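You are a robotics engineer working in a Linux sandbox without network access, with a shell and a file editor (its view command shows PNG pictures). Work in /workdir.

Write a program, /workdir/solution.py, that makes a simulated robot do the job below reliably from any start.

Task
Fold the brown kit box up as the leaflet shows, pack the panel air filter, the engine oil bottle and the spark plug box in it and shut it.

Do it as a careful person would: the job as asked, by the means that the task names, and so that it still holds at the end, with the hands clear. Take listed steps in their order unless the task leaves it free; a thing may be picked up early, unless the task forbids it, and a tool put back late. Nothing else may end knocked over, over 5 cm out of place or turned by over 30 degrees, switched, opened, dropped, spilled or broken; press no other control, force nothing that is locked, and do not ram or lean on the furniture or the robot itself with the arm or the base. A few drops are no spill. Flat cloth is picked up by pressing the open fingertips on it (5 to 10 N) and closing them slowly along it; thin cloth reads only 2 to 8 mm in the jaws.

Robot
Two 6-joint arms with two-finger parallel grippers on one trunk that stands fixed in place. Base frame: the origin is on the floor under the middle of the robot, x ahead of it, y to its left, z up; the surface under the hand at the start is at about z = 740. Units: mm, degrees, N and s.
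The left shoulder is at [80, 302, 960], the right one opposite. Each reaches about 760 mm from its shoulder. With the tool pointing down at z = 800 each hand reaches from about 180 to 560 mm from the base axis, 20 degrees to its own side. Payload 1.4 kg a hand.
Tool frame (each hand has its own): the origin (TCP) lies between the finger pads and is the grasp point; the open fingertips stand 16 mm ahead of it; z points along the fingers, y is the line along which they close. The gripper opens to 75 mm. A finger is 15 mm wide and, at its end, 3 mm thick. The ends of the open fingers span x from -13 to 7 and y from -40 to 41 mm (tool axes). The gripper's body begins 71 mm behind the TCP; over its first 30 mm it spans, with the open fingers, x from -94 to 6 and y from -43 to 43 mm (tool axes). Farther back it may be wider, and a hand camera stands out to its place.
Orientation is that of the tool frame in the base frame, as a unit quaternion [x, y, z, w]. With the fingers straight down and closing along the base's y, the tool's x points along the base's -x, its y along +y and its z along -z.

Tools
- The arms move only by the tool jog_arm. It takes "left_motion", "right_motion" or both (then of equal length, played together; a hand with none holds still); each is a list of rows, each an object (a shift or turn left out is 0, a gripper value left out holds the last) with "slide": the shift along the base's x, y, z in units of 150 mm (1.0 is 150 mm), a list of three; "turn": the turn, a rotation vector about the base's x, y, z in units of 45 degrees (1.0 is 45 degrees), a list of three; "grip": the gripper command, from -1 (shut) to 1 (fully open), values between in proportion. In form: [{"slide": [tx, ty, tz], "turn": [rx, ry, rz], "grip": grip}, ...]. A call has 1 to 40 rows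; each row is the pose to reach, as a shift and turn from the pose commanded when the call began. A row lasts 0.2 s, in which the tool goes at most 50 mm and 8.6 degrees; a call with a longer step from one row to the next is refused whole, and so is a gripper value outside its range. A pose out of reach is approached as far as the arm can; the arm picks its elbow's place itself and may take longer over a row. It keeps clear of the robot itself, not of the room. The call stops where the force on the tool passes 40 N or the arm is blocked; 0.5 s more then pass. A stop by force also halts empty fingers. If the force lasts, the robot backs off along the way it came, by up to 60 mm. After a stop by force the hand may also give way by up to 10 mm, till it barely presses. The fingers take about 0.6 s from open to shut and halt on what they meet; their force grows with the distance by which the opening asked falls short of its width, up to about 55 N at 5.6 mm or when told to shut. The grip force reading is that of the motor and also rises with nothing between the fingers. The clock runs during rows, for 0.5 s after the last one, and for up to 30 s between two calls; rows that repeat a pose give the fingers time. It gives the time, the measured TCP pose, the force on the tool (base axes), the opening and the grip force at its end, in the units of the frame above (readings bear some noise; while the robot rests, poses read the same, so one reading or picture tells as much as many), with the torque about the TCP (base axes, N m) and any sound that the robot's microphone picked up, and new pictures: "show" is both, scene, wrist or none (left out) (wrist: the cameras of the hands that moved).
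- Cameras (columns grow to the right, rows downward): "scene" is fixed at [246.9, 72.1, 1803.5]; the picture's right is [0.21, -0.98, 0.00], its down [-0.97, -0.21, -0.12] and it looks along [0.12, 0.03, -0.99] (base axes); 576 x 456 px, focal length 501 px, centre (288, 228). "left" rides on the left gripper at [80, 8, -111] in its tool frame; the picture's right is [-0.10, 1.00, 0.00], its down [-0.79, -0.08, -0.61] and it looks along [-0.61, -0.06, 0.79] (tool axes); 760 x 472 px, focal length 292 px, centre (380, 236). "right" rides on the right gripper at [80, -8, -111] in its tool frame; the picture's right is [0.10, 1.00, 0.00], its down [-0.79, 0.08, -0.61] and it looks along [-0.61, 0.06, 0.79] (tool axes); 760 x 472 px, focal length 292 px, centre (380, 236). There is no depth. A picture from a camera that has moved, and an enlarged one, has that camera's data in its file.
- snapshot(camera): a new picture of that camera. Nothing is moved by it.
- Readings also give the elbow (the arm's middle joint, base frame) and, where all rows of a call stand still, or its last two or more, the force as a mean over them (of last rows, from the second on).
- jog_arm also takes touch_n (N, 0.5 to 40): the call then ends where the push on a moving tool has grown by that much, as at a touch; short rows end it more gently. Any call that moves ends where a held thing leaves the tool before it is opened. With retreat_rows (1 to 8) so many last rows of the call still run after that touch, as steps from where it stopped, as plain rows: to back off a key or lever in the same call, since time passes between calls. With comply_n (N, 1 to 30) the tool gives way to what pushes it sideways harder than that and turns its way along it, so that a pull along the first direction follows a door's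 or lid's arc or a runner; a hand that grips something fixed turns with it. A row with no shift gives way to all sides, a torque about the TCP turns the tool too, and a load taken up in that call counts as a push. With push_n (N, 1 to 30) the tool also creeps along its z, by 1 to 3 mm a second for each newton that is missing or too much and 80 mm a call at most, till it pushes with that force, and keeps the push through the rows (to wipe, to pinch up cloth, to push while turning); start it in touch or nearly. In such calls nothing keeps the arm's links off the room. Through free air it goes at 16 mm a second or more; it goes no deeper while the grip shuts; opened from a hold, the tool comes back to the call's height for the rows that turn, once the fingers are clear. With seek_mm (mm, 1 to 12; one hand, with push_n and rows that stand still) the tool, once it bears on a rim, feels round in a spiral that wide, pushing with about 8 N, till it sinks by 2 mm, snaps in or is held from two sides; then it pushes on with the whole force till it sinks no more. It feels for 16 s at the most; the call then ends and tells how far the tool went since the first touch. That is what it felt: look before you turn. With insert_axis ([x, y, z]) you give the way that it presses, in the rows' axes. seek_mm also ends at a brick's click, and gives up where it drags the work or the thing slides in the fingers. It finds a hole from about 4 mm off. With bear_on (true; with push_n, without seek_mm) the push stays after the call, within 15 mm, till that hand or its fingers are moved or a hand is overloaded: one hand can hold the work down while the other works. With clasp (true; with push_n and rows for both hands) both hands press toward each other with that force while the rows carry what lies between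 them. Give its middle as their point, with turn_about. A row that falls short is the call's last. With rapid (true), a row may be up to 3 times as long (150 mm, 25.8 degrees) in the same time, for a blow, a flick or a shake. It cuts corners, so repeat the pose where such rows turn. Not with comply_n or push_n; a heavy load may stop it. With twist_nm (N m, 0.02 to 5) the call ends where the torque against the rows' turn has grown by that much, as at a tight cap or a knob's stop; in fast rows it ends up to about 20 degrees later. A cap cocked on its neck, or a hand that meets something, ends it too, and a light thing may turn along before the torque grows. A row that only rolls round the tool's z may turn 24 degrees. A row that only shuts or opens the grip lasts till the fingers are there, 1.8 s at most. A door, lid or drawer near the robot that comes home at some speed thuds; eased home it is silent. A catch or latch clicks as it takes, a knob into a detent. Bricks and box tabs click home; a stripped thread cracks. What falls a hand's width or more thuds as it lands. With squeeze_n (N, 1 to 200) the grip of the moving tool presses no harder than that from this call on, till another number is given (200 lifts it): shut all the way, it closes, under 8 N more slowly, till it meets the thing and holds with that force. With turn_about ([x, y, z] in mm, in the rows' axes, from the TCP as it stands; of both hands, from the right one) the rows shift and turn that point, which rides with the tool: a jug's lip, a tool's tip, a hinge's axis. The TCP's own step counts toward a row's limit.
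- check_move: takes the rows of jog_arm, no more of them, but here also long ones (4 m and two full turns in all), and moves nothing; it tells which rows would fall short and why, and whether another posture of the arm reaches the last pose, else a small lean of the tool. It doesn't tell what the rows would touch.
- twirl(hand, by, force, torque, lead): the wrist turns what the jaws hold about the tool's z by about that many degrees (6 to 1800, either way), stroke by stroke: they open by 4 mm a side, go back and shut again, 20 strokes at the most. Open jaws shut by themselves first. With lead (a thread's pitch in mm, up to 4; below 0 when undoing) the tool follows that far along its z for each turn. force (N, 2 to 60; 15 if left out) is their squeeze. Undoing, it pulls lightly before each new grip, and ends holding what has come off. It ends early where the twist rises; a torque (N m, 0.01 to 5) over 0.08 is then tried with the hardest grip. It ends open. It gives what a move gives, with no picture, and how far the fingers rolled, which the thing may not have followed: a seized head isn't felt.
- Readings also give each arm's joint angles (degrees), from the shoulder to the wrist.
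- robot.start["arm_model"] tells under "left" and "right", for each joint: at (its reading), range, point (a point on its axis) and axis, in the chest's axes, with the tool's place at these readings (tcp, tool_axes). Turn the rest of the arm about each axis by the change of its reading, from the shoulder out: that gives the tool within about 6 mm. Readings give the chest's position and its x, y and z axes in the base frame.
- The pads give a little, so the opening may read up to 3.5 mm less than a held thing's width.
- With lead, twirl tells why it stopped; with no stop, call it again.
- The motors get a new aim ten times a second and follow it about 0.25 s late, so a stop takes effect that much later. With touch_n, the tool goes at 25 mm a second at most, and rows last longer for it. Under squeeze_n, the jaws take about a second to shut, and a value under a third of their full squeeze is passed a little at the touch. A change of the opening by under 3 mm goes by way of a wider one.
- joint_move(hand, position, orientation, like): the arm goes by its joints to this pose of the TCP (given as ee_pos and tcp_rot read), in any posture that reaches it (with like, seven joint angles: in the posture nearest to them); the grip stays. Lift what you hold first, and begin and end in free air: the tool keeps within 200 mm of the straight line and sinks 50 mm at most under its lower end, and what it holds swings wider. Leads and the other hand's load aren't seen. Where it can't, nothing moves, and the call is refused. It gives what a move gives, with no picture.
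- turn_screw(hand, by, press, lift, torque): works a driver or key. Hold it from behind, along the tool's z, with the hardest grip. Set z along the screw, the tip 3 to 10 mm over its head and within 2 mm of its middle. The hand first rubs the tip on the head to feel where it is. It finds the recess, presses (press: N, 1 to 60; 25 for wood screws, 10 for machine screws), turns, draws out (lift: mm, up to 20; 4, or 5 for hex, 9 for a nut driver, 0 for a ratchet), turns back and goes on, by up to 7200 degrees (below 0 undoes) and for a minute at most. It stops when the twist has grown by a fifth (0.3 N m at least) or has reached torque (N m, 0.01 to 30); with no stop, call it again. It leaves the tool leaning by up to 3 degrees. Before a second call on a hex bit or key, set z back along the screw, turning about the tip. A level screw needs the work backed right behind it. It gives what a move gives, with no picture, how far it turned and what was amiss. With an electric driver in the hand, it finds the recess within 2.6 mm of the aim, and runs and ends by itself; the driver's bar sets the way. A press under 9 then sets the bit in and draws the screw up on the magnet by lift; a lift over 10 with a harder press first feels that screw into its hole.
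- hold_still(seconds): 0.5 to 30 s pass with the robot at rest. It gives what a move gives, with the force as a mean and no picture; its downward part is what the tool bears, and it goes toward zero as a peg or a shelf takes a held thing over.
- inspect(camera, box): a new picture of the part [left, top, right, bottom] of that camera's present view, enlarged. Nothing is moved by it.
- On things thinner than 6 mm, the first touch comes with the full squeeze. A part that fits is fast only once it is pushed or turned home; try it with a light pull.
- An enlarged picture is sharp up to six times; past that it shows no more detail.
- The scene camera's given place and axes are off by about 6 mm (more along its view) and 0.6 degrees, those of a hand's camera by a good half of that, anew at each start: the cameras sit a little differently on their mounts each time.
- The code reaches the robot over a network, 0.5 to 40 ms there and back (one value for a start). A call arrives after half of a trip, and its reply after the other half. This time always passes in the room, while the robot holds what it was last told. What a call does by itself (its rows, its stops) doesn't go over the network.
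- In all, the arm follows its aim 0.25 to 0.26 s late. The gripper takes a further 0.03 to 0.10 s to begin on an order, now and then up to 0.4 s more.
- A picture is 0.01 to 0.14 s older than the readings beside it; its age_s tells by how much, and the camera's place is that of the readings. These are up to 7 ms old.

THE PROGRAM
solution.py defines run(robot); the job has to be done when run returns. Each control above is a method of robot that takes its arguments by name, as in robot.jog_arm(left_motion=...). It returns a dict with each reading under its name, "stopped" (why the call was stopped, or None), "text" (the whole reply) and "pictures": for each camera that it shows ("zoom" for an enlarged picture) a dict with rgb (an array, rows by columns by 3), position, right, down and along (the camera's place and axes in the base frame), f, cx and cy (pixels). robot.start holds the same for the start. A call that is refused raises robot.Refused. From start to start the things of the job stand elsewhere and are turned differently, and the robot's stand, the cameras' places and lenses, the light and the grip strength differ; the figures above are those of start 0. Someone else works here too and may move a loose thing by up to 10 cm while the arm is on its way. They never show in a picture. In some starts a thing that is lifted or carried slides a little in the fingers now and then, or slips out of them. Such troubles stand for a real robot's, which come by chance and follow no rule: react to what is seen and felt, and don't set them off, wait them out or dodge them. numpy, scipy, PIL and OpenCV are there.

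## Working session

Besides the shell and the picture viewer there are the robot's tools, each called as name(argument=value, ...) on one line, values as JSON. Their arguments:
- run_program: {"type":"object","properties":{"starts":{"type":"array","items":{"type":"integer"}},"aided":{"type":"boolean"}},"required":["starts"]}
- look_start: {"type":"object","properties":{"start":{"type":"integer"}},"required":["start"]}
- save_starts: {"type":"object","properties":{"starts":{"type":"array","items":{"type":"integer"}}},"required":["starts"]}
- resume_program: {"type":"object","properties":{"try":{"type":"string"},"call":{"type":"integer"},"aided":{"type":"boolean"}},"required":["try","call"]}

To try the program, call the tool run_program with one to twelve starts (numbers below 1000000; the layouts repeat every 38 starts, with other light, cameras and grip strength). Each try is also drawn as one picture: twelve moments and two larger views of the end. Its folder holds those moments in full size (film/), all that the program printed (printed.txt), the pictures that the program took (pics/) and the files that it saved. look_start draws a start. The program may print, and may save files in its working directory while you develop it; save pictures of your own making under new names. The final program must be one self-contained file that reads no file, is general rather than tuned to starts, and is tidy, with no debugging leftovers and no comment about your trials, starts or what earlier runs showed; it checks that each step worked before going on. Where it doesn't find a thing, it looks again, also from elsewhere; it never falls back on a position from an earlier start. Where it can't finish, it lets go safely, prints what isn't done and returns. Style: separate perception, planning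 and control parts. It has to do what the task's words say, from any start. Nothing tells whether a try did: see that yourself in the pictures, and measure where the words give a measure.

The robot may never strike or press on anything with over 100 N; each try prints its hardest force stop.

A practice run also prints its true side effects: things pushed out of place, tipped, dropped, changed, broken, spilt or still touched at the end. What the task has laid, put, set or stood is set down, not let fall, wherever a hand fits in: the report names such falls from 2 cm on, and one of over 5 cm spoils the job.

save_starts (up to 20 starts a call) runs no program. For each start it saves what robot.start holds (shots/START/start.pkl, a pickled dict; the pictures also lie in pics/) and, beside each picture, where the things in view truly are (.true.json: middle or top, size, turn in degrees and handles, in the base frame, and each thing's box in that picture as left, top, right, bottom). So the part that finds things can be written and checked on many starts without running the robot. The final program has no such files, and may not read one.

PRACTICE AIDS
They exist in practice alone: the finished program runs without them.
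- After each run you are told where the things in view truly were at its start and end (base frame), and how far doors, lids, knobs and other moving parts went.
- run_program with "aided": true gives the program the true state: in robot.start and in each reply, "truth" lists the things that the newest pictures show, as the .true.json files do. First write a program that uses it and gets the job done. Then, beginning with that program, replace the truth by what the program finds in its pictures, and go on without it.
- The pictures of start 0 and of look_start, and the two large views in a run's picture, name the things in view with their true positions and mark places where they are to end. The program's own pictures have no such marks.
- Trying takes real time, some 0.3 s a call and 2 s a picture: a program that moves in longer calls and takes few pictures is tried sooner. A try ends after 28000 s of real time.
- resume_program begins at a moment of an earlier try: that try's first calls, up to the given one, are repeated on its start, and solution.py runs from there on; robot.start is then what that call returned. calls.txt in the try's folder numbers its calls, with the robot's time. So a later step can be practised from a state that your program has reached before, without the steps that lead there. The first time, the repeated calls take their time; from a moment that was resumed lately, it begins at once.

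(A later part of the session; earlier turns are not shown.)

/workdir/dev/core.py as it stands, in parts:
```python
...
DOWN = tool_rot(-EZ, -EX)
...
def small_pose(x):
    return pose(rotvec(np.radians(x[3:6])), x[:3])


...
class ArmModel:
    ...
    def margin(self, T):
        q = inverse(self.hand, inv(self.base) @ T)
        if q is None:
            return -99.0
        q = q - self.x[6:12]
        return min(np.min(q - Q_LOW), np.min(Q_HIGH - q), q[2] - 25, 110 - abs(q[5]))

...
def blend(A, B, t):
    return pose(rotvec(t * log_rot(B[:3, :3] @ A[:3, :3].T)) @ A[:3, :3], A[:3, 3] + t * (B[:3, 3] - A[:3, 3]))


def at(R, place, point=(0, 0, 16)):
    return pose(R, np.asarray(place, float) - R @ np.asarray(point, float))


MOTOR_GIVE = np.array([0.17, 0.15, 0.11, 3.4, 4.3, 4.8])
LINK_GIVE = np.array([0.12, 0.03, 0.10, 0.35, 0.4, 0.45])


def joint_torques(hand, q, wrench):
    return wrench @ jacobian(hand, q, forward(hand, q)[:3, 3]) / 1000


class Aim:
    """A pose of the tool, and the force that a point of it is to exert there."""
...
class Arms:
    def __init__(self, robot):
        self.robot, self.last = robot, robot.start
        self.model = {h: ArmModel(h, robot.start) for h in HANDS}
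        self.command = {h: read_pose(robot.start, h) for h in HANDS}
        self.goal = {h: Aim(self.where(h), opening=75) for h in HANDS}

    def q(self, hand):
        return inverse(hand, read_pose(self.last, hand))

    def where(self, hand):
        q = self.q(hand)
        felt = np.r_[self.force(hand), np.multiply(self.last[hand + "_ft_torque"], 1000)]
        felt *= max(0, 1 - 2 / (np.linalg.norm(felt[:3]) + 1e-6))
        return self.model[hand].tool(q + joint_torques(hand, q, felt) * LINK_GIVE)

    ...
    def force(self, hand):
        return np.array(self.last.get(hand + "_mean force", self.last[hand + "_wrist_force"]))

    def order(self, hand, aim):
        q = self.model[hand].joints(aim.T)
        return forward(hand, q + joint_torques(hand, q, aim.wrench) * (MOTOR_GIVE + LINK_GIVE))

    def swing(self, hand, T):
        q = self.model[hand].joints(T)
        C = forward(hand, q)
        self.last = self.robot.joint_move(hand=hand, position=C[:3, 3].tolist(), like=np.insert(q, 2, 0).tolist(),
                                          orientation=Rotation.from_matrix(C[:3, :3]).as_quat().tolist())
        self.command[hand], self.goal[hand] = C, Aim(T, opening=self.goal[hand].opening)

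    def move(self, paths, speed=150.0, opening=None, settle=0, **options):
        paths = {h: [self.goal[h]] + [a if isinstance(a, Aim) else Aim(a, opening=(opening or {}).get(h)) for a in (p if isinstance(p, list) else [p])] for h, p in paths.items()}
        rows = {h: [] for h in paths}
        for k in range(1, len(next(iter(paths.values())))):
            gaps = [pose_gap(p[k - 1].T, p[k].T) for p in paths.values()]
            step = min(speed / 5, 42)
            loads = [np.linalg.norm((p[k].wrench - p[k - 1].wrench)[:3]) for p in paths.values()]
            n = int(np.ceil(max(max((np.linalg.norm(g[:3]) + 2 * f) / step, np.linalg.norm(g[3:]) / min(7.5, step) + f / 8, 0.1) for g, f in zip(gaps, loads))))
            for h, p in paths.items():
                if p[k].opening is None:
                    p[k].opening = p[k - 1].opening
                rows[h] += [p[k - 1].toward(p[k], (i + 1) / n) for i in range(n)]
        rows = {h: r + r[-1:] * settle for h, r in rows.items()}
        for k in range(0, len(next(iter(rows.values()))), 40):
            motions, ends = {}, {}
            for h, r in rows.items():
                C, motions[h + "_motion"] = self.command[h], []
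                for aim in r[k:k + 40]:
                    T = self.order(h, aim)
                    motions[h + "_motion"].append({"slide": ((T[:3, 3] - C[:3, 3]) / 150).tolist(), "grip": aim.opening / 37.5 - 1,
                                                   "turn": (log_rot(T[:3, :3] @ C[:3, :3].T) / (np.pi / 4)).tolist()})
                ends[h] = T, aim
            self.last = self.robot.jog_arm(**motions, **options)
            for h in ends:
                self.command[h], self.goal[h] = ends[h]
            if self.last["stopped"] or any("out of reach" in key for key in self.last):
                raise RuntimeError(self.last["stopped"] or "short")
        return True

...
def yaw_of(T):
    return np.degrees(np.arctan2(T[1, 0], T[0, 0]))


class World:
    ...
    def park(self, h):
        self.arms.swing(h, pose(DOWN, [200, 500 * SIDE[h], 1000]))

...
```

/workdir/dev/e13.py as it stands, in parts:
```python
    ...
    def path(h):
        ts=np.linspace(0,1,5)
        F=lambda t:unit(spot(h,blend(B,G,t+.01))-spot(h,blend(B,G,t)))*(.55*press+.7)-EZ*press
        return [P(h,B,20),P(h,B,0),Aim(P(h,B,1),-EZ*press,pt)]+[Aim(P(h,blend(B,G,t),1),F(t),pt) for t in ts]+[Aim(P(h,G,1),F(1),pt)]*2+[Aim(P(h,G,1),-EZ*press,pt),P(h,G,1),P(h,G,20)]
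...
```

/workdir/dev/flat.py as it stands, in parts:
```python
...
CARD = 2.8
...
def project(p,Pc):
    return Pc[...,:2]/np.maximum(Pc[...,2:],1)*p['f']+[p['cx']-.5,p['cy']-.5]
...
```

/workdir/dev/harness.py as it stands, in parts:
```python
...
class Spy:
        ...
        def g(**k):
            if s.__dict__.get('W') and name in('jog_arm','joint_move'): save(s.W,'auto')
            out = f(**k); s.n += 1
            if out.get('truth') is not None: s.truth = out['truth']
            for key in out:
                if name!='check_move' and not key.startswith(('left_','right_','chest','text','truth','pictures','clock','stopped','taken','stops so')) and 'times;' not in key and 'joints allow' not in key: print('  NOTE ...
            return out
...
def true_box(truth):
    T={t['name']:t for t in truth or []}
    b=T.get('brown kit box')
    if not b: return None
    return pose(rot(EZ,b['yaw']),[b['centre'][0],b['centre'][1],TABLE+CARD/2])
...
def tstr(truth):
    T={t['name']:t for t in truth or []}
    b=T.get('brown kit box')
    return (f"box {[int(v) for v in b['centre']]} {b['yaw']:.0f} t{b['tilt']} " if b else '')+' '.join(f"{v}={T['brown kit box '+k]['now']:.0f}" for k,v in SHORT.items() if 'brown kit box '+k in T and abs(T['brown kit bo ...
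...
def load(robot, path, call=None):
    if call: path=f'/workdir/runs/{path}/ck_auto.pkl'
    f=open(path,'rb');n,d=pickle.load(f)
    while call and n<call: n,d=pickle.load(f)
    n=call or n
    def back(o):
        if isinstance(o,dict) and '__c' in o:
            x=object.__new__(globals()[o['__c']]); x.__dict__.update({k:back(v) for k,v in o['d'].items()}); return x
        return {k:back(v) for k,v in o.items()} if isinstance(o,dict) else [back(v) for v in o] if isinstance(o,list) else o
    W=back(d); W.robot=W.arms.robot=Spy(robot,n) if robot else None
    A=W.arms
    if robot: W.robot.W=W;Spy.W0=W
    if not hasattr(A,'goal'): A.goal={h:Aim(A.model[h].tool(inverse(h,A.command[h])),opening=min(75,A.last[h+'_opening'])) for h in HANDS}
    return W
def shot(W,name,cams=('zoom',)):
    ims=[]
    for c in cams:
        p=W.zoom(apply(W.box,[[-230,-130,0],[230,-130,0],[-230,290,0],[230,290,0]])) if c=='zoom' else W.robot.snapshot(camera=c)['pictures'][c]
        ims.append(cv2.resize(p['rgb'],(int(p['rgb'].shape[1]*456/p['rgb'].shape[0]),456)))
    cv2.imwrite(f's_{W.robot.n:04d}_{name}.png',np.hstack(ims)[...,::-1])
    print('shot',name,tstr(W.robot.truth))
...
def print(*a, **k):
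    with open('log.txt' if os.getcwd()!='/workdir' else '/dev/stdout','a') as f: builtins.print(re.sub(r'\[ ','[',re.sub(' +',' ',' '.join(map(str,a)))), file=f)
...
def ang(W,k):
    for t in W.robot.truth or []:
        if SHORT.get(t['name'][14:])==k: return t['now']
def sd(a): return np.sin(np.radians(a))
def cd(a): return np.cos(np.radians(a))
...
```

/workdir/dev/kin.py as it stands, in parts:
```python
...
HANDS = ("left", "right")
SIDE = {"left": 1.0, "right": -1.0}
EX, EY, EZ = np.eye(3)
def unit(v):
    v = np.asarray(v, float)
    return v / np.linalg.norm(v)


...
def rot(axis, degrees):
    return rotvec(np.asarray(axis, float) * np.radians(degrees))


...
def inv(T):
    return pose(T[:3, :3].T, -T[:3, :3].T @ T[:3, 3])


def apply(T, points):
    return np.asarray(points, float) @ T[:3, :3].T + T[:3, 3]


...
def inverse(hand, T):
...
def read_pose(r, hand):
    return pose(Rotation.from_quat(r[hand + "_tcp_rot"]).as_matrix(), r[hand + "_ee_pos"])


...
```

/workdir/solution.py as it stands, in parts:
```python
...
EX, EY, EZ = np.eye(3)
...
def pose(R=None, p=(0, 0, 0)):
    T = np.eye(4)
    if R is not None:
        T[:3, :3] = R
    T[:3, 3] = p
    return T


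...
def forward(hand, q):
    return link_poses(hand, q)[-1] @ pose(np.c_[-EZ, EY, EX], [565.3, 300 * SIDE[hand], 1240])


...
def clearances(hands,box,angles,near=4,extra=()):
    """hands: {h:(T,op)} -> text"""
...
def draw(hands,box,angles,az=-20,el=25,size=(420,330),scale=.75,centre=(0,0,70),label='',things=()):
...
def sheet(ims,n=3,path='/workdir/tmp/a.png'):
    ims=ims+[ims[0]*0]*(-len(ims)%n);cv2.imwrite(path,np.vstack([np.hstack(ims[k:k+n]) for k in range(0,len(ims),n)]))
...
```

resume_program(try="030_start26", call=34, aided=true)

```text
start 26: the program ran to its end; ended at 58 s after 15 calls; force stops 0; side effects: none; picture: runs/031_start26/film.png
truly, at the start (base frame, mm): brown kit box middle [351.0, -29.0, 741.0], turned -103.0 degrees; panel air filter middle [518.0, 199.0, 750.0], turned 10.0 degrees; brown kit box inside top [355.0, -29.0, 743.0], turned -103.0 degrees; engine oil bottle middle [455.0, -308.0, 752.0], turned 67.0 degrees; spark plug box middle [294.0, 295.0, 752.0], turned -84.0 degrees; brown kit box right outer wall middle [324.0, -148.0, 741.0], turned to -0.0 degrees (shut 90.0, open 0.0); brown kit box right wall top middle [317.0, -180.0, 741.0], turned to 0.0 degrees (shut 90.0, open 0.0); brown kit box right front ear middle [241.0, -123.0, 741.0], turned to -0.0 degrees (shut 90.0, open 0.0); brown kit box right inner wall middle [310.0, -211.0, 741.0], turned to 0.0 degrees (shut 90.0, open 0.0); brown kit box right back ear middle [410.0, -161.0, 741.0], turned to 0.0 degrees (shut 90.0, open 0.0); brown kit box front wall middle [265.0, -10.0, 741.0], turned to 0.0 degrees (shut 90.0, open 0.0); brown kit box back wall middle [437.0, -48.0, 741.0], turned to -0.0 degrees (shut 90.0, open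 0.0); brown kit box left front ear middle [292.0, 104.0, 741.0], turned to -0.0 degrees (shut 90.0, open 0.0); brown kit box right lid wing middle [500.0, -168.0, 741.0], turned to 0.0 degrees (shut 90.0, open 0.0); brown kit box lid middle [521.0, -67.0, 741.0], turned to -0.0 degrees (shut 90.0, open 0.0); brown kit box left outer wall middle [378.0, 91.0, 741.0], turned to -0.0 degrees (shut 90.0, open 0.0)
truly, at the end (base frame, mm): brown kit box middle [321.0, 15.0, 742.0], turned -124.0 degrees; panel air filter middle [519.0, 200.0, 750.0], turned 9.0 degrees; brown kit box inside top [324.0, 13.0, 743.0], turned -124.0 degrees; engine oil bottle middle [455.0, -308.0, 752.0], turned 67.0 degrees; spark plug box middle [294.0, 295.0, 752.0], turned -84.0 degrees; brown kit box left outer wall middle [389.0, 117.0, 742.0], turned to 0.0 degrees (shut 90.0, open 0.0); brown kit box right back ear middle [329.0, -130.0, 742.0], turned to 0.1 degrees (shut 90.0, open 0.0); brown kit box left wall top middle [406.0, 144.0, 742.0], turned to 0.1 degrees (shut 90.0, open 0.0); brown kit box left back ear middle [457.0, 63.0, 742.0], turned to 0.0 degrees (shut 90.0, open 0.0); brown kit box left inner wall middle [424.0, 170.0, 742.0], turned to 0.0 degrees (shut 90.0, open 0.0); brown kit box back wall middle [394.0, -34.0, 742.0], turned to -0.0 degrees (shut 90.0, open 0.0); brown kit box right lid wing middle [410.0, -168.0, 742.0], turned to 0.1 degrees (shut 90.0, open 0.0); brown kit box right outer wall middle [253.0, -87.0, 742.0], turned to 0.0 degrees (shut 90.0, open 0.0); brown kit box lid middle [466.0, -82.0, 742.0], turned to 0.0 degrees (shut 90.0, open 0.0); brown kit box left front ear middle [313.0, 160.0, 742.0], turned to 0.0 degrees (shut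 90.0, open 0.0); brown kit box right wall top middle [235.0, -114.0, 742.0], turned to -0.0 degrees (shut 90.0, open 0.0)
truly, parts that move: brown kit box right outer wall turns from 90 (shut) to 0 (open) degrees: -0 at the start, -0 to -0 on the way, 0 at the end; brown kit box right wall top turns from 90 (shut) to 0 (open) degrees: 0 at the start, 0 to 0 on the way, -0 at the end; brown kit box right front ear turns from 90 (shut) to 0 (open) degrees: -0 at the start, -0 to -0 on the way, -0 at the end; brown kit box right inner wall turns from 90 (shut) to 0 (open) degrees: 0 at the start, 0 to 0 on the way, -0 at the end; brown kit box right back ear turns from 90 (shut) to 0 (open) degrees: 0 at the start, 0 to 0.1 on the way, 0.1 at the end; brown kit box front wall turns from 90 (shut) to 0 (open) degrees: 0 at the start, 0 to 0 on the way, 0 at the end; brown kit box back wall turns from 90 (shut) to 0 (open) degrees: -0 at the start, -0 to -0 on the way, -0 at the end; brown kit box left front ear turns from 90 (shut) to 0 (open) degrees: -0 at the start, -0 to -0 on the way, 0 at the end
```

```bash
cd /workdir; ./lg
```

```text
runs/031_start26
== drag -35 (380, 0) 14 6 4
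0 l err[-0.4 -0.4 -0. ] F[1.2 -2.2 5.1] r err[-0.1 -0.2 0.2] F[2.3 2.1 7.3] box [351, -29, 741] -103 t0 
0.5 l err[6.1 6.4 -1.2] F[-4.7 1.2 4.1] r err[0.6 1.9 0.1] F[3.8 -1.1 6.2] box [352, -12, 741] -113 t0 
1.0 l err[15.1 3.8 -0.3] F[-3. 1.8 -0.3] r err[1.5 4.2 0.3] F[4.7 -0.7 3. ] box [343, 7, 742] -120 t0 
centre [359.3 -3. 741.4] box [342, 7, 742] -120 t0 
== drag -35 (390, 0) 25 6 4
0 l err[-1.6 1. -0.1] F[-0.9 0.6 8.4] r err[-0.5 -0.2 0.2] F[0.3 0. 9.6] box [342, 7, 741] -120 t0 
0.5 l err[10.5 3.8 1.7] F[-1.3 1.3 1.4] r err[1.8 2.6 0.5] F[4.5 1. 6.7] box [332, 7, 742] -121 t0 
1.0 l err[10.3 0.6 1.4] F[-3.3 1.3 2. ] r err[2.2 3. 0.2] F[3.8 -2. 5. ] box [321, 15, 742] -124 t0 
centre [337.6 3.8 741.4] box [321, 15, 742] -124 t0 
shot a box [321, 15, 742] -124 t0 
last call 48
real 37
```

```bash
cd /workdir; cat > dev/e15.py <<'E'
def main(robot):
    W=load(robot,'030_start26',call=34);A=W.arms;robot=W.robot
    rng=np.random.default_rng(0);D=[]
    for tilt,x in ((15,330),(40,520)):
        C={h:at(rot(EZ,-30*SIDE[h])@rot(EY,-tilt)@DOWN,[x,140*SIDE[h],840]) for h in HANDS}
        for h in HANDS: A.swing(h,C[h])
        for k in range(16):
            q0={h:A.q(h) for h in HANDS}
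            sp=(40,150)[k%2]
            A.move({h:C[h]@small_pose(rng.uniform(-1,1,6)*[25,25,25,6,6,6]) for h in HANDS},speed=sp)
            for h in HANDS:
                qc=inverse(h,A.command[h]);D.append((h,sp,tilt,qc-q0[h],A.q(h)-qc,A.force(h),read_pose(A.last,h)[:3,3]-A.command[h][:3,3]))
    pickle.dump(D,open('D.pkl','wb'))
E
./mk dev/e15.py
```

```text
(no output)
```

resume_program(try="030_start26", call=34, aided=true)

```text
start 26: the program ran to its end; ended at 83 s after 37 calls; force stops 0; side effects: none; picture: runs/032_start26/film.png
truly, at the start (base frame, mm): brown kit box middle [351.0, -29.0, 741.0], turned -103.0 degrees; panel air filter middle [518.0, 199.0, 750.0], turned 10.0 degrees; brown kit box inside top [355.0, -29.0, 743.0], turned -103.0 degrees; engine oil bottle middle [455.0, -308.0, 752.0], turned 67.0 degrees; spark plug box middle [294.0, 295.0, 752.0], turned -84.0 degrees; brown kit box right outer wall middle [324.0, -148.0, 741.0], turned to -0.0 degrees (shut 90.0, open 0.0); brown kit box right wall top middle [317.0, -180.0, 741.0], turned to 0.0 degrees (shut 90.0, open 0.0); brown kit box right front ear middle [241.0, -123.0, 741.0], turned to -0.0 degrees (shut 90.0, open 0.0); brown kit box right inner wall middle [310.0, -211.0, 741.0], turned to 0.0 degrees (shut 90.0, open 0.0); brown kit box right back ear middle [410.0, -161.0, 741.0], turned to 0.0 degrees (shut 90.0, open 0.0); brown kit box front wall middle [265.0, -10.0, 741.0], turned to 0.0 degrees (shut 90.0, open 0.0); brown kit box back wall middle [437.0, -48.0, 741.0], turned to -0.0 degrees (shut 90.0, open 0.0); brown kit box left front ear middle [292.0, 104.0, 741.0], turned to -0.0 degrees (shut 90.0, open 0.0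); brown kit box right lid wing middle [500.0, -168.0, 741.0], turned to 0.0 degrees (shut 90.0, open 0.0); brown kit box lid middle [521.0, -67.0, 741.0], turned to -0.0 degrees (shut 90.0, open 0.0); brown kit box left outer wall middle [378.0, 91.0, 741.0], turned to -0.0 degrees (shut 90.0, open 0.0)
truly, at the end (base frame, mm): brown kit box middle [351.0, -29.0, 741.0], turned -103.0 degrees; panel air filter middle [518.0, 199.0, 750.0], turned 10.0 degrees; brown kit box inside top [355.0, -29.0, 743.0], turned -103.0 degrees; engine oil bottle middle [455.0, -308.0, 752.0], turned 67.0 degrees; spark plug box middle [294.0, 295.0, 752.0], turned -84.0 degrees; brown kit box right lid wing middle [500.0, -168.0, 741.0], turned to 0.0 degrees (shut 90.0, open 0.0); brown kit box right back ear middle [410.0, -161.0, 741.0], turned to 0.0 degrees (shut 90.0, open 0.0); brown kit box lid middle [521.0, -67.0, 741.0], turned to -0.0 degrees (shut 90.0, open 0.0); brown kit box left back ear middle [461.0, 66.0, 741.0], turned to 0.0 degrees (shut 90.0, open 0.0); brown kit box left lid wing middle [545.0, 34.0, 741.0], turned to 0.0 degrees (shut 90.0, open 0.0); brown kit box tuck flap middle [602.0, -84.0, 741.0], turned to -0.0 degrees (shut 90.0, open 0.0); brown kit box back wall middle [437.0, -48.0, 741.0], turned to -0.0 degrees (shut 90.0, open 0.0); brown kit box left inner wall middle [392.0, 154.0, 741.0], turned to 0.0 degrees (shut 90.0, open 0.0); brown kit box left wall top middle [385.0, 123.0, 741.0], turned to 0.0 degrees (shut 90.0, open 0.0); brown kit box left outer wall middle [378.0, 91.0, 741.0], turned to -0.0 degrees (shut 90.0, open 0.0); brown kit box right outer wall middle [324.0, -148.0, 741.0], turned to -0.0 degrees (shut 90.0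, open 0.0)
truly, parts that move: brown kit box right outer wall turns from 90 (shut) to 0 (open) degrees: -0 at the start, -0 to -0 on the way, -0 at the end; brown kit box right wall top turns from 90 (shut) to 0 (open) degrees: 0 at the start, 0 to 0 on the way, 0 at the end; brown kit box right front ear turns from 90 (shut) to 0 (open) degrees: -0 at the start, -0 to -0 on the way, -0 at the end; brown kit box right inner wall turns from 90 (shut) to 0 (open) degrees: 0 at the start, 0 to 0 on the way, 0 at the end; brown kit box right back ear turns from 90 (shut) to 0 (open) degrees: 0 at the start, 0 to 0 on the way, 0 at the end; brown kit box front wall turns from 90 (shut) to 0 (open) degrees: 0 at the start, 0 to 0 on the way, 0 at the end; brown kit box back wall turns from 90 (shut) to 0 (open) degrees: -0 at the start, -0 to -0 on the way, -0 at the end; brown kit box left front ear turns from 90 (shut) to 0 (open) degrees: -0 at the start, -0 to -0 on the way, -0 at the end
```

```bash
cd /workdir; ./lg; python3 - <<'E'
import pickle,glob,numpy as np
np.set_printoptions(precision=2,suppress=True,linewidth=200)
D=pickle.load(open(sorted(glob.glob('runs/*/D.pkl'))[-1],'rb'))
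for h in ('left','right'):
  for tilt in (15,40):
    for sp in (40,150):
        d=[x for x in D if x[0]==h and x[1]==sp and x[2]==tilt];m=np.array([x[3] for x in d]);e=np.array([x[4] for x in d])
        o=[np.linalg.lstsq(np.c_[np.tanh(m[:,j]/.3),np.ones(len(m))],e[:,j],rcond=None) for j in range(6)]
        print(h[0],tilt,sp,'band',np.array([x[0][0] for x in o]),'off',np.array([x[0][1] for x in o]),'rms',np.sqrt(np.array([x[1].sum() for x in o])/6),'tcp',np.array([x[6] for x in d]).std(0))
E
```

```text
runs/032_start26
last call 70
real 53
l 15 40 band [-0.07 -0.09 -0.01 -0.13 -0.35 -0.38] off [-0.02 -0.05  0.13 -0.03 -0.03 -0.12] rms [0.06 0.14 0.13 0.1  0.09 0.1 ] tcp [0.7  0.68 0.76]
l 15 150 band [-0.01 -0.11 -0.22 -0.4  -0.26 -0.35] off [-0.02 -0.16  0.18 -0.1  -0.03 -0.03] rms [0.08 0.16 0.17 0.11 0.09 0.21] tcp [0.79 0.51 0.94]
l 40 40 band [-0.04 -0.2  -0.2  -0.34 -0.21 -0.29] off [-0.02  0.01  0.05 -0.02 -0.02 -0.  ] rms [0.09 0.1  0.22 0.42 0.08 0.1 ] tcp [0.8  0.66 1.31]
l 40 150 band [-0.08 -0.27 -0.18 -0.29 -0.41 -0.43] off [-0.01  0.02  0.08  0.01  0.02 -0.05] rms [0.1  0.08 0.16 0.23 0.13 0.22] tcp [0.67 0.52 1.56]
r 15 40 band [-0.09 -0.19 -0.12 -0.25 -0.4  -0.35] off [-0.01 -0.01 -0.08  0.17  0.06 -0.04] rms [0.12 0.14 0.21 0.23 0.18 0.12] tcp [0.67 0.92 0.56]
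r 15 150 band [-0.05 -0.09 -0.23 -0.23 -0.34 -0.27] off [-0.09  0.   -0.06  0.06 -0.1  -0.12] rms [0.13 0.15 0.22 0.36 0.17 0.15] tcp [0.71 0.72 0.77]
r 40 40 band [-0.11 -0.19 -0.1  -0.31 -0.31 -0.37] off [ 0.02 -0.05  0.18 -0.13  0.06  0.03] rms [0.05 0.08 0.15 0.2  0.09 0.2 ] tcp [0.67 0.53 1.29]
r 40 150 band [-0.11 -0.19 -0.04 -0.35 -0.43 -0.37] off [-0.01 -0.01  0.02  0.03 -0.   -0.05] rms [0.07 0.1  0.13 0.21 0.13 0.15] tcp [0.81 0.43 1.66]
```

```bash
cd /workdir; python3 - <<'E'
s=open('dev/core.py').read()
s=s.replace('''LINK_GIVE = np.array([0.12, 0.03, 0.10, 0.35, 0.4, 0.45])
''','''LINK_GIVE = np.array([0.12, 0.03, 0.10, 0.35, 0.4, 0.45])
DEAD_BAND = np.array([0.08, 0.18, 0.16, 0.3, 0.33, 0.35])
''')
s=s.replace('''        self.goal = {h: Aim(self.where(h), opening=75) for h in HANDS}
''','''        self.goal = {h: Aim(self.where(h), opening=75) for h in HANDS}
        self.lead = {h: (self.q(h), np.zeros(6)) for h in HANDS}
''')
s=s.replace('''        return forward(hand, q + joint_torques(hand, q, aim.wrench) * (MOTOR_GIVE + LINK_GIVE))
''','''        before, lead = self.lead[hand]
        lead = np.clip(lead + 2 * (q - before), -DEAD_BAND, DEAD_BAND)
        self.lead[hand] = q, lead
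        return forward(hand, q + lead + joint_torques(hand, q, aim.wrench) * (MOTOR_GIVE + LINK_GIVE))
''')
s=s.replace("np.linalg.norm(g[3:]) / min(7.5, step)","np.linalg.norm(g[3:]) / min(7.0, step)")
s+='''

class Side:
    """One hand's view of the box: u away from the robot, v toward that hand's side, z up from the creases."""

    def __init__(self, box, hand):
        yaw = yaw_of(box)
        self.hand, self.sign = hand, SIDE[hand]
        self.turn, self.centre = rot(EZ, yaw - 90 * round(yaw / 90)), box[:3, 3]

    def vector(self, v):
        return self.turn @ np.multiply(v, [1, self.sign, 1])

    def point(self, p):
        return self.centre + self.vector(p)

    def stance(self, pitch=0, lean=0, turn=0, roll=0):
        s = -self.sign
        return self.turn @ rot(EZ, s * turn) @ rot(EX, s * lean) @ rot(EY, -pitch) @ rot(EZ, s * roll) @ DOWN

    def aim(self, place, stance, point=(0, 0, 16), force=(0, 0, 0), opening=None):
        point = np.multiply(point, [1, self.sign, 1])
        return Aim(at(self.stance(*stance), self.point(place), point), self.vector(force), point, opening)
'''
open('dev/core.py','w').write(s)
s=open('dev/harness.py').read()
s=s.replace("    return W\ndef shot","    if not hasattr(A,'lead'): A.lead={h:(A.q(h),np.zeros(6)) for h in HANDS}\n    return W\ndef shot")
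open('dev/harness.py','w').write(s)
E
cat > tmp/g1.py <<'E'
import sys;sys.path.insert(0,'/workdir')
from solution import *
ims=[]
for x in (395,455):
    B=pose(rot(EZ,0),[x,0,741.4]);b,f=Side(B,'left'),Side(B,'right')
    def chk(tag,ab,af,ang,pic=0):
        H={s.hand:(a.T,a.opening or 0) for s,a in((b,ab),(f,af)) if a}
        print(x,tag,clearances(H,B,ang))
        if pic and x<400: ims.append(draw(H,B,ang,az=-75,el=20,label=tag))
    arc=lambda u,v0,r,a,d=0:(u,v0+r*cd(a)+d*sd(a),r*sd(a)-d*cd(a))
    hb=b.aim((30,20,1.4),(15,20),(6,0,16))
    for a in (0,45): chk(f'pry{a}',hb,f.aim(arc(30,59,58.4,a,1.4),(0,10-a/3),(0,20,16),opening=40),{'F':a},a)
    hf=f.aim((-20,25,1.4),(20,57),(6,2,16))
    for a,r,st in ((19,205,(35,70)),(35,170,(35,75)),(55,90,(35,60)),(90,55,(35,35)),(138,52,(35,25))):
        chk(f'B{a}',b.aim(arc(-20,59,r,a,4),st,(6,0,16)),hf,{'F':22,'B':a},a in(19,55,138))
    hb=b.aim((-30,15,1.4),(28,0),(6,0,16))
    for a,r,st in ((22,48,(35,55)),(90,50,(35,35)),(138,50,(25,30))):
        chk(f'F{a}',hb,f.aim(arc(-30,59,r,a,4),st,(6,0,16)),{'F':a,'B':83},a!=90)
sheet(ims)
E
./mk dev/e15.py; python3 tmp/g1.py
```

```text
395 pry0 l:table(f+0=2 f-0=3) l:floor(f+0=-1 f-0=-0) r:table(f-0=-0) r:F(f-0=-0)
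395 pry45 l:table(f+0=2 f-0=3) l:floor(f+0=-1 f-0=-0) r:F(f-0=0)
395 B19 l:tuck(f+0=2 f+1=2 f-0=-1 f-1=-1) r:table(f-0=3) r:floor(f+0=2 f-0=-0 f-1=4) r:F(f-2=3 f-3=0 body=-1)
395 B35 l:lid(f+0=2 f-0=1) l:tuck(f+0=3 f-0=0 f-1=-1 f-2=-1 f-3=-1) r:table(f-0=3) r:floor(f+0=2 f-0=-0 f-1=4) r:F(f-2=3 f-3=0 body=-1)
395 B55 l:lid(f+0=2 f-0=1 f-1=2 f-2=2 f-3=2 body=-1) l:tuck(body=-1) r:table(f-0=3) r:floor(f+0=2 f-0=-0 f-1=4) r:F(f-2=3 f-3=0 body=-1)
395 B90 l:B(f+0=2 f-0=1) l:lid(f+0=4 f-0=1 body=1) r:table(f-0=3) r:floor(f+0=2 f-0=-0 f-1=4) r:F(f-2=3 f-3=0 body=-1)
395 B138 l:B(f+0=3 f-0=2) r:table(f-0=3) r:floor(f+0=2 f-0=-0 f-1=4) r:F(f-2=3 f-3=0 body=-1)
395 F22 l:table(f+0=3 f-0=3) l:floor(f+0=-0 f-0=-0) r:F(f+0=-1 f+1=2 f-0=0 f-1=2)
395 F90 l:table(f+0=3 f-0=3) l:floor(f+0=-0 f-0=-0) r:F(f+0=1 f-0=2)
395 F138 l:table(f+0=3 f-0=3) l:floor(f+0=-0 f-0=-0) r:F(f+0=2 f-0=3) ARMS body-body=0
455 pry0 l:table(f+0=2 f-0=3) l:floor(f+0=-1 f-0=-0) r:table(f-0=-0) r:F(f-0=-0)
455 pry45 l:table(f+0=2 f-0=3) l:floor(f+0=-1 f-0=-0) r:JOINT 2 [26.6 75.1 26.9 80.2 94.5 26.7] r:F(f-0=0)
455 B19 l:tuck(f+0=2 f+1=2 f-0=-1 f-1=-1) r:table(f-0=3) r:floor(f+0=2 f-0=-0 f-1=4) r:F(f-2=3 f-3=0 body=-1)
455 B35 l:lid(f+0=2 f-0=1) l:tuck(f+0=3 f-0=0 f-1=-1 f-2=-1 f-3=-1) r:table(f-0=3) r:floor(f+0=2 f-0=-0 f-1=4) r:F(f-2=3 f-3=0 body=-1)
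455 B55 l:lid(f+0=2 f-0=1 f-1=2 f-2=2 f-3=2 body=-1) l:tuck(body=-1) r:table(f-0=3) r:floor(f+0=2 f-0=-0 f-1=4) r:F(f-2=3 f-3=0 body=-1)
455 B90 l:B(f+0=2 f-0=1) l:lid(f+0=4 f-0=1 body=1) r:table(f-0=3) r:floor(f+0=2 f-0=-0 f-1=4) r:F(f-2=3 f-3=0 body=-1)
455 B138 l:B(f+0=3 f-0=2) r:table(f-0=3) r:floor(f+0=2 f-0=-0 f-1=4) r:F(f-2=3 f-3=0 body=-1)
455 F22 l:table(f+0=3 f-0=3) l:floor(f+0=-0 f-0=-0) r:F(f+0=-1 f+1=2 f-0=0 f-1=2)
455 F90 l:table(f+0=3 f-0=3) l:floor(f+0=-0 f-0=-0) r:F(f+0=1 f-0=2)
455 F138 l:table(f+0=3 f-0=3) l:floor(f+0=-0 f-0=-0) r:F(f+0=2 f-0=3) ARMS body-body=0
```

View /workdir/tmp/a.png

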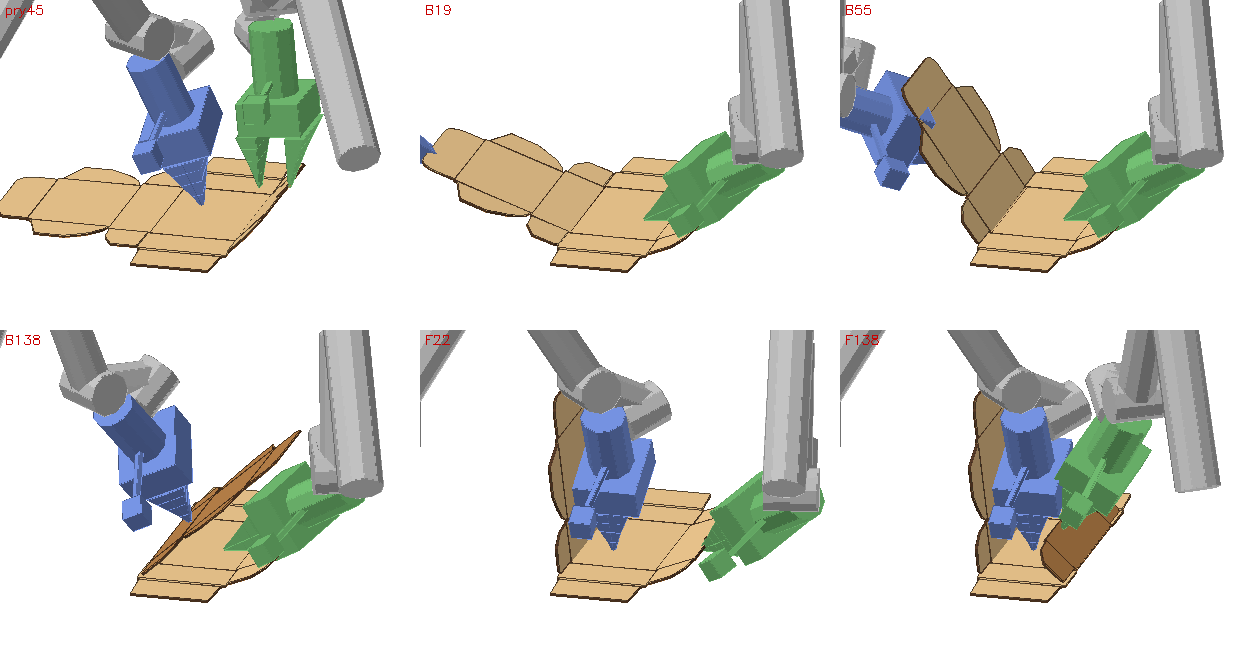

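```bash
cd /workdir; cat > dev/skills.py <<'E'


def sd(a):
    return np.sin(np.radians(a))


def cd(a):
    return np.cos(np.radians(a))


def other(hand):
    return HANDS[hand == "left"]


NOOKS = {"notch": ((0, -112), (0, -1)), "front ear": ((151, -67), (0.7, -0.7)), "back ear": ((151, 67), (0.7, 0.7)),
         "wing": ((108, 124), (0.92, 0.4)), "tuck": ((88, 230), (0.8, 0.6))}
NOOK_PAIRS = (("front ear", "tuck"), ("front ear", "back ear"), ("front ear", "wing"), ("notch", "tuck"))
HAND_CORNERS = np.array([(x, y, z) for x, y0, z in ((6, 45, -55), (-94, 45, -55), (-94, 45, -101), (6, 45, -101), (97, 22, -104), (97, 22, -134), (-10, 35, -190))
                         for y in (y0, -y0)] + [(6, 0, 16)], float)


def reachable(arms, hand, T, margin=5):
    corners = apply(T, HAND_CORNERS)
    plate = np.hypot((corners[:, 0] - 150).clip(0), (abs(corners[:, 2] - 830) - 45).clip(0))
    return plate.min() > 25 and arms.model[hand].margin(T) > margin


def table_touch(hand, place):
    out = np.r_[place[0] - 60, place[1] - 300 * SIDE[hand], 0]
    tilt = np.clip((np.linalg.norm(out) - 380) / 6, 5, 50)
    R = rot(unit(np.cross(out, EZ)), tilt) @ rot(EZ, -80 * SIDE[hand]) @ DOWN
    return at(R, np.add(place, EZ * (5 * abs(R[2, 0]) + 2 * abs(R[2, 1]))))


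def plan_slide(arms, box, goal):
    middle = pose(None, [0, 55, 0])
    stations = [blend(box @ middle, goal @ middle, t) @ inv(middle) for t in np.linspace(0, 1, 13)]
    best = (0, None)
    for first, second in NOOK_PAIRS:
        for mirror in (1, -1):
            nooks = [np.array(NOOKS[first]) * [mirror, 1], np.array(NOOKS[second]) * [-mirror, 1]]
            for held in (dict(zip(HANDS, nooks)), dict(zip(HANDS, nooks[::-1]))):
                def touch(station, gap=0, height=0):
                    return {h: table_touch(h, apply(station, [*(n[0] + gap * n[1]), height - CARD / 2])) for h, n in held.items()}
                steps, skew = [], 0
                for station in stations:
                    T = touch(station)
                    across = unit(T["left"][:3, 3] - T["right"][:3, 3])[1]
                    if across < 0.55 or not all(reachable(arms, h, P) for h, P in touch(station, 12, 45).items()):
                        break
                    steps, skew = steps + [T], max(skew, 1 - across)
                score = len(steps) - skew - 0.3 * (first == "notch" or second == "wing")
                if len(steps) > 1 and score > best[0]:
                    end = stations[len(steps) - 1]
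                    best = score, ([touch(box, 12, 45), touch(box, 12, 8)], [touch(box, 12, 0.3)] + steps + [touch(end, 6, 3)], [touch(end, 12, 45)])
    return best[1]


def slide_blank(W, goal):
    A = W.arms
    down, along, up = plan_slide(A, W.box, goal)
    for h in HANDS:
        A.swing(h, pose(None, [0, 0, 30]) @ down[0][h])
    for steps, speed in ((down, 120), (along, 60), (up, 150)):
        A.move({h: [step[h] for step in steps] for h in HANDS}, speed=speed, opening={h: 0 for h in HANDS}, settle=3 * (steps is down))


def arc(u, hinge_at, radius, angle, behind=0.0):
    return np.array([u, hinge_at + radius * cd(angle) + behind * sd(angle), radius * sd(angle) - behind * cd(angle)])


def arc_force(angle, turning, inward=0.0):
    return np.array([0, -turning * sd(angle) - inward * cd(angle), turning * cd(angle) - inward * sd(angle)])


class Hold:
    def __init__(self, W, hand, u, v, stance, point=(6, 0, 16), press=20):
        self.arms, self.hand, self.side = W.arms, hand, Side(W.box, hand)
        self.place, self.stance, self.point, self.press = np.array([u, v, CARD / 2]), stance, point, press

    def above(self, height, shift=(0, 0)):
        return self.side.aim(self.place + [*shift, height], self.stance, self.point, opening=0)

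    def against(self, force=(0, 0, 0), share=0.7):
        return self.side.aim(self.place, self.stance, self.point, (-share * force[0], share * force[1], -self.press), 0)

    def take(self):
        self.arms.move({self.hand: self.above(12)}, settle=2)
        self.arms.move({self.hand: [self.above(-1.5), self.against()]}, speed=80)

    def leave(self, height=80, shift=(0, 0)):
        self.arms.move({self.hand: [self.above(0), self.above(12), self.above(height, shift)]})


def pry(W, hand, hold, u, hinge_at, length, top, thrust, lift, watch=lambda a: 0):
    A, side = W.arms, Side(W.box, hand)

    def tip(angle, gap=0, height=0, force=(0, 0, 0)):
        return side.aim(arc(u, hinge_at, length + gap, angle, CARD / 2) + height * EZ, (8, 10 - angle / 6), (4, 20, 16), force, 40)

    A.swing(hand, tip(0, 5, 70).T)
    A.move({hand: tip(0, 5, 10)}, settle=1)
    A.move({hand: [tip(0, 4), tip(0, -3, -0.7)]}, speed=40, settle=1)
    watch(-1)
    angles = np.linspace(0, top, 7)
    for a in angles:
        force = arc_force(a, lift * min(1, a / 12) - 1.5 * (a == 0), thrust)
        A.move({hand: tip(a, force=force), hold.hand: hold.against(force)}, speed=50)
        watch(a)
    A.move({hand: [tip(top), tip(top, 12)], hold.hand: [hold.against()] * 2}, speed=80)
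E
sed -i 's#dev/core.py dev/geom.py#dev/core.py dev/skills.py dev/geom.py#' mk
cat >> dev/harness.py <<'E'
def err(W,h,tag=''):
    A=W.arms;S=Side(W.box,h);f=lambda v:(S.turn.T@v)*[1,S.sign,1]
    print(W.robot.n,tag,h[0],'at',f(apply(A.where(h),(0,0,16))-S.centre),'err',f(apply(A.where(h),(0,0,16))-apply(A.aim(h),(0,0,16))),'F',f(-A.force(h)).round(0),tstr(W.robot.truth))
def sync(W):
    W.box=true_box(W.robot.truth);print(W.robot.n,'sync',tstr(W.robot.truth))
E
cat > dev/e16.py <<'E'
def main(robot):
    W=load(robot,'030_start26',call=34);A=W.arms;robot=W.robot
    robot.snapshot(camera='scene')
    slide_blank(W,pose(rot(EZ,180),[410,0,741.4]));sync(W)
    for h in HANDS: W.park(h)
    robot.snapshot(camera='scene');sync(W)
    hold=Hold(W,'right',30,20,(15,20));A.swing('right',hold.above(80).T);hold.take();err(W,'right')
    pry(W,'left',hold,30,59,58.4,45,14,4.7,lambda a:err(W,'left',a));sync(W)
    shot(W,'a')
E
./mk dev/e16.py
```

```text
(no output)
```

resume_program(try="030_start26", call=34, aided=true)

```text
start 26: the program ran to its end; ended at 70 s after 25 calls; force stops 0; side effects: kit box is still touched; picture: runs/033_start26/film.png
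truly, at the start (base frame, mm): brown kit box middle [351.0, -29.0, 741.0], turned -103.0 degrees; panel air filter middle [518.0, 199.0, 750.0], turned 10.0 degrees; brown kit box inside top [355.0, -29.0, 743.0], turned -103.0 degrees; engine oil bottle middle [455.0, -308.0, 752.0], turned 67.0 degrees; spark plug box middle [294.0, 295.0, 752.0], turned -84.0 degrees; brown kit box right outer wall middle [324.0, -148.0, 741.0], turned to -0.0 degrees (shut 90.0, open 0.0); brown kit box right wall top middle [317.0, -180.0, 741.0], turned to 0.0 degrees (shut 90.0, open 0.0); brown kit box right front ear middle [241.0, -123.0, 741.0], turned to -0.0 degrees (shut 90.0, open 0.0); brown kit box right inner wall middle [310.0, -211.0, 741.0], turned to 0.0 degrees (shut 90.0, open 0.0); brown kit box right back ear middle [410.0, -161.0, 741.0], turned to 0.0 degrees (shut 90.0, open 0.0); brown kit box front wall middle [265.0, -10.0, 741.0], turned to 0.0 degrees (shut 90.0, open 0.0); brown kit box back wall middle [437.0, -48.0, 741.0], turned to -0.0 degrees (shut 90.0, open 0.0); brown kit box left front ear middle [292.0, 104.0, 741.0], turned to -0.0 degrees (shut 90.0, open 0.0); brown kit box right lid wing middle [500.0, -168.0, 741.0], turned to 0.0 degrees (shut 90.0, open 0.0); brown kit box lid middle [521.0, -67.0, 741.0], turned to -0.0 degrees (shut 90.0, open 0.0); brown kit box left outer wall middle [378.0, 91.0, 741.0], turned to -0.0 degrees (shut 90.0, open 0.0)
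truly, at the end (base frame, mm): brown kit box middle [401.0, 8.0, 741.0], turned -156.0 degrees; panel air filter middle [541.0, 205.0, 750.0], turned 34.0 degrees; brown kit box inside top [402.0, 4.0, 743.0], turned -156.0 degrees; engine oil bottle middle [447.0, -323.0, 752.0], turned 72.0 degrees; spark plug box middle [294.0, 295.0, 752.0], turned -84.0 degrees; brown kit box front wall middle [365.0, 88.0, 742.0], turned to 0.2 degrees (shut 90.0, open 0.0); brown kit box back wall middle [436.0, -73.0, 741.0], turned to 0.0 degrees (shut 90.0, open 0.0); brown kit box left outer wall middle [513.0, 57.0, 741.0], turned to 0.0 degrees (shut 90.0, open 0.0); brown kit box left front ear middle [472.0, 134.0, 742.0], turned to 0.1 degrees (shut 90.0, open 0.0); brown kit box left back ear middle [542.0, -25.0, 742.0], turned to 0.0 degrees (shut 90.0, open 0.0); brown kit box left wall top middle [542.0, 70.0, 742.0], turned to -0.1 degrees (shut 90.0, open 0.0); brown kit box right outer wall middle [288.0, -42.0, 742.0], turned to 0.1 degrees (shut 90.0, open 0.0); brown kit box lid middle [471.0, -152.0, 742.0], turned to -0.0 degrees (shut 90.0, open 0.0); brown kit box right back ear middle [329.0, -118.0, 742.0], turned to 0.0 degrees (shut 90.0, open 0.0); brown kit box right front ear middle [260.0, 40.0, 742.0], turned to 0.2 degrees (shut 90.0, open 0.0); brown kit box left inner wall middle [572.0, 83.0, 742.0], turned to 0.1 degrees (shut 90.0, open 0.0)
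truly, parts that move: brown kit box right outer wall turns from 90 (shut) to 0 (open) degrees: -0 at the start, -0 to 0.1 on the way, 0.1 at the end; brown kit box right wall top turns from 90 (shut) to 0 (open) degrees: 0 at the start, 0 to 0 on the way, 0 at the end; brown kit box right front ear turns from 90 (shut) to 0 (open) degrees: -0 at the start, -0 to 0.2 on the way, 0.2 at the end; brown kit box right inner wall turns from 90 (shut) to 0 (open) degrees: 0 at the start, 0 to 0 on the way, -0 at the end; brown kit box right back ear turns from 90 (shut) to 0 (open) degrees: 0 at the start, 0 to 0 on the way, 0 at the end; brown kit box front wall turns from 90 (shut) to 0 (open) degrees: 0 at the start, 0 to 9 on the way, 0.2 at the end; brown kit box back wall turns from 90 (shut) to 0 (open) degrees: -0 at the start, -0 to -0 on the way, 0 at the end; brown kit box left front ear turns from 90 (shut) to 0 (open) degrees: -0 at the start, -0 to 0.1 on the way, 0.1 at the end
```

```bash
cd /workdir; ./lg
```

```text
runs/033_start26
40 sync box [403, 4, 742] -157 t0 
43 sync box [403, 4, 742] -157 t0 
46 r at [34.7 20.8 1.5] err [-1.1 0.2 -1.3] F [1. 0. -17.] box [403, 4, 741] -157 t0 
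49 -1 l at [32.4 95.7 2.3] err [-1.5 0.9 0.3] F [2. -2. -0.] box [403, 4, 741] -157 t0 
50 0.0 l at [32. 96. 2.6] err [-2. -1.8 0. ] F [-1. -12. 1.] box [403, 4, 741] -157 t0 
51 7.5 l at [30.1 96.6 10. ] err [-3.9 -0.8 0.1] F [1. -14. 2.] box [403, 4, 741] -157 t0 F=9
52 15.0 l at [42. 39.4 35.9] err [8. -56.6 18.9] F [-1. 0. 2.] box [401, 7, 741] -156 t0 
53 22.5 l at [43.5 30.3 45.6] err [9.5 -63.4 21.8] F [1. -1. 1.] box [401, 7, 741] -156 t0 
54 30.0 l at [40.9 29.4 46.2] err [6.9 -61. 15.9] F [2. -3. -0.] box [401, 7, 741] -156 t0 
55 37.5 l at [41.8 27.8 50.2] err [7.8 -58.5 13.9] F [1. -2. -2.] box [401, 8, 741] -156 t0 
56 45.0 l at [40.3 25.7 51.2] err [6.3 -55.7 9.5] F [2. -3. 0.] box [401, 8, 741] -156 t0 
57 sync box [401, 8, 741] -156 t0 
shot a box [401, 8, 741] -156 t0 
last call 58
real 56
```

```bash
cd /workdir; cat >> dev/harness.py <<'E'
def closeup(W,h,name,point=(0,0,16),half=40,cam=None):
    A=W.arms;cam=cam or h;p=dict(f=292,cx=380,cy=236)
    u,v=project(p,apply(inv(A.where(cam)@A.model[cam].mount)@A.where(h),point))
    im=W.robot.inspect(camera=cam,box=[int(u-half),int(v-half*.75),int(u+half),int(v+half*.75)])['pictures']['zoom']['rgb']
    im=(255*(im/255)**.6).astype('u1')
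    cv2.imwrite(f's_{W.robot.n:04d}_{name}.png',cv2.resize(im,(608,456))[...,::-1])
E
cat > dev/e16.py <<'E'
def main(robot):
    W=load(robot,'033_start26',call=42);A=W.arms;robot=W.robot
    robot.snapshot(camera='scene');sync(W)
    slide_blank(W,pose(rot(EZ,180),[410,0,741.4]));sync(W)
    for h in HANDS: W.park(h)
    robot.snapshot(camera='scene');sync(W)
    hold=Hold(W,'right',30,20,(15,20));A.swing('right',hold.above(80).T);hold.take();err(W,'right')
    hand='left';side=Side(W.box,hand)
    for k,(pitch,lean,thrust) in enumerate(((0,6,14),(0,6,8))):
        tip=lambda angle,gap=0,height=0,force=(0,0,0):side.aim(arc(30,59,58.4+gap,angle,CARD/2)+height*EZ,(pitch,lean),(0,20,16),force,40)
        if k==0: A.swing(hand,tip(0,5,70).T)
        A.move({hand:[tip(0,5,40),tip(0,5,10)],'right':[hold.against()]*2},settle=1)
        A.move({hand:[tip(0,4),tip(0,-3,-1)]},speed=40,settle=1);err(W,hand,'touch')
        if k==0: closeup(W,hand,'touch',(6,20,16))
        for a in (0,3,6,9,12,16,20,25,30,38):
            force=arc_force(a,4.7*min(1,a/12)-2*(a==0),thrust)
            A.move({hand:tip(a,force=force),'right':hold.against(force)},speed=50);err(W,hand,f"{a} op{A.last['left_opening']}")
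            if k==0 and a in(0,3,9,16,30): closeup(W,hand,a,(6,20,16))
            if a>3 and ang(W,'F')<1: break
E
./mk dev/e16.py
```

```text
(no output)
```

resume_program(try="033_start26", call=42, aided=true)

```text
start 26: the program ran to its end; ended at 85 s after 32 calls; force stops 0; side effects: kit box is still touched; picture: runs/034_start26/film.png
truly, at the start (base frame, mm): brown kit box middle [351.0, -29.0, 741.0], turned -103.0 degrees; panel air filter middle [518.0, 199.0, 750.0], turned 10.0 degrees; brown kit box inside top [355.0, -29.0, 743.0], turned -103.0 degrees; engine oil bottle middle [455.0, -308.0, 752.0], turned 67.0 degrees; spark plug box middle [294.0, 295.0, 752.0], turned -84.0 degrees; brown kit box right outer wall middle [324.0, -148.0, 741.0], turned to -0.0 degrees (shut 90.0, open 0.0); brown kit box right wall top middle [317.0, -180.0, 741.0], turned to 0.0 degrees (shut 90.0, open 0.0); brown kit box right front ear middle [241.0, -123.0, 741.0], turned to -0.0 degrees (shut 90.0, open 0.0); brown kit box right inner wall middle [310.0, -211.0, 741.0], turned to 0.0 degrees (shut 90.0, open 0.0); brown kit box right back ear middle [410.0, -161.0, 741.0], turned to 0.0 degrees (shut 90.0, open 0.0); brown kit box front wall middle [265.0, -10.0, 741.0], turned to 0.0 degrees (shut 90.0, open 0.0); brown kit box back wall middle [437.0, -48.0, 741.0], turned to -0.0 degrees (shut 90.0, open 0.0); brown kit box left front ear middle [292.0, 104.0, 741.0], turned to -0.0 degrees (shut 90.0, open 0.0); brown kit box right lid wing middle [500.0, -168.0, 741.0], turned to 0.0 degrees (shut 90.0, open 0.0); brown kit box lid middle [521.0, -67.0, 741.0], turned to -0.0 degrees (shut 90.0, open 0.0);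 brown kit box left outer wall middle [378.0, 91.0, 741.0], turned to -0.0 degrees (shut 90.0, open 0.0)
truly, at the end (base frame, mm): brown kit box middle [409.0, 9.0, 741.0], turned -162.0 degrees; panel air filter middle [541.0, 205.0, 750.0], turned 34.0 degrees; brown kit box inside top [410.0, 5.0, 743.0], turned -162.0 degrees; engine oil bottle middle [447.0, -323.0, 752.0], turned 72.0 degrees; spark plug box middle [294.0, 295.0, 752.0], turned -84.0 degrees; brown kit box front wall middle [382.0, 93.0, 742.0], turned to 0.9 degrees (shut 90.0, open 0.0); brown kit box back wall middle [436.0, -75.0, 741.0], turned to 0.0 degrees (shut 90.0, open 0.0); brown kit box left front ear middle [492.0, 128.0, 742.0], turned to 0.1 degrees (shut 90.0, open 0.0); brown kit box left outer wall middle [525.0, 47.0, 742.0], turned to 0.2 degrees (shut 90.0, open 0.0); brown kit box left back ear middle [546.0, -37.0, 742.0], turned to 0.0 degrees (shut 90.0, open 0.0); brown kit box left wall top middle [556.0, 57.0, 742.0], turned to -0.1 degrees (shut 90.0, open 0.0); brown kit box right front ear middle [272.0, 56.0, 742.0], turned to 0.0 degrees (shut 90.0, open 0.0); brown kit box right outer wall middle [292.0, -29.0, 741.0], turned to 0.0 degrees (shut 90.0, open 0.0); brown kit box lid middle [463.0, -157.0, 742.0], turned to -0.0 degrees (shut 90.0, open 0.0); brown kit box right back ear middle [325.0, -109.0, 742.0], turned to 0.0 degrees (shut 90.0, open 0.0); brown kit box left inner wall middle [586.0, 67.0, 742.0], turned to 0.1 degrees (shut 90.0, open 0.0)
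truly, parts that move: brown kit box right outer wall turns from 90 (shut) to 0 (open) degrees: -0 at the start, -0 to 0.1 on the way, 0 at the end; brown kit box right wall top turns from 90 (shut) to 0 (open) degrees: 0 at the start, 0 to 0 on the way, 0 at the end; brown kit box right front ear turns from 90 (shut) to 0 (open) degrees: -0 at the start, -0 to -0 on the way, 0 at the end; brown kit box right inner wall turns from 90 (shut) to 0 (open) degrees: 0 at the start, 0 to 0 on the way, -0 at the end; brown kit box right back ear turns from 90 (shut) to 0 (open) degrees: 0 at the start, 0 to 0 on the way, 0 at the end; brown kit box front wall turns from 90 (shut) to 0 (open) degrees: 0 at the start, 0 to 14.3 on the way, 0.9 at the end; brown kit box back wall turns from 90 (shut) to 0 (open) degrees: -0 at the start, -0 to -0 on the way, 0 at the end; brown kit box left front ear turns from 90 (shut) to 0 (open) degrees: -0 at the start, -0 to 0.1 on the way, 0.1 at the end
```

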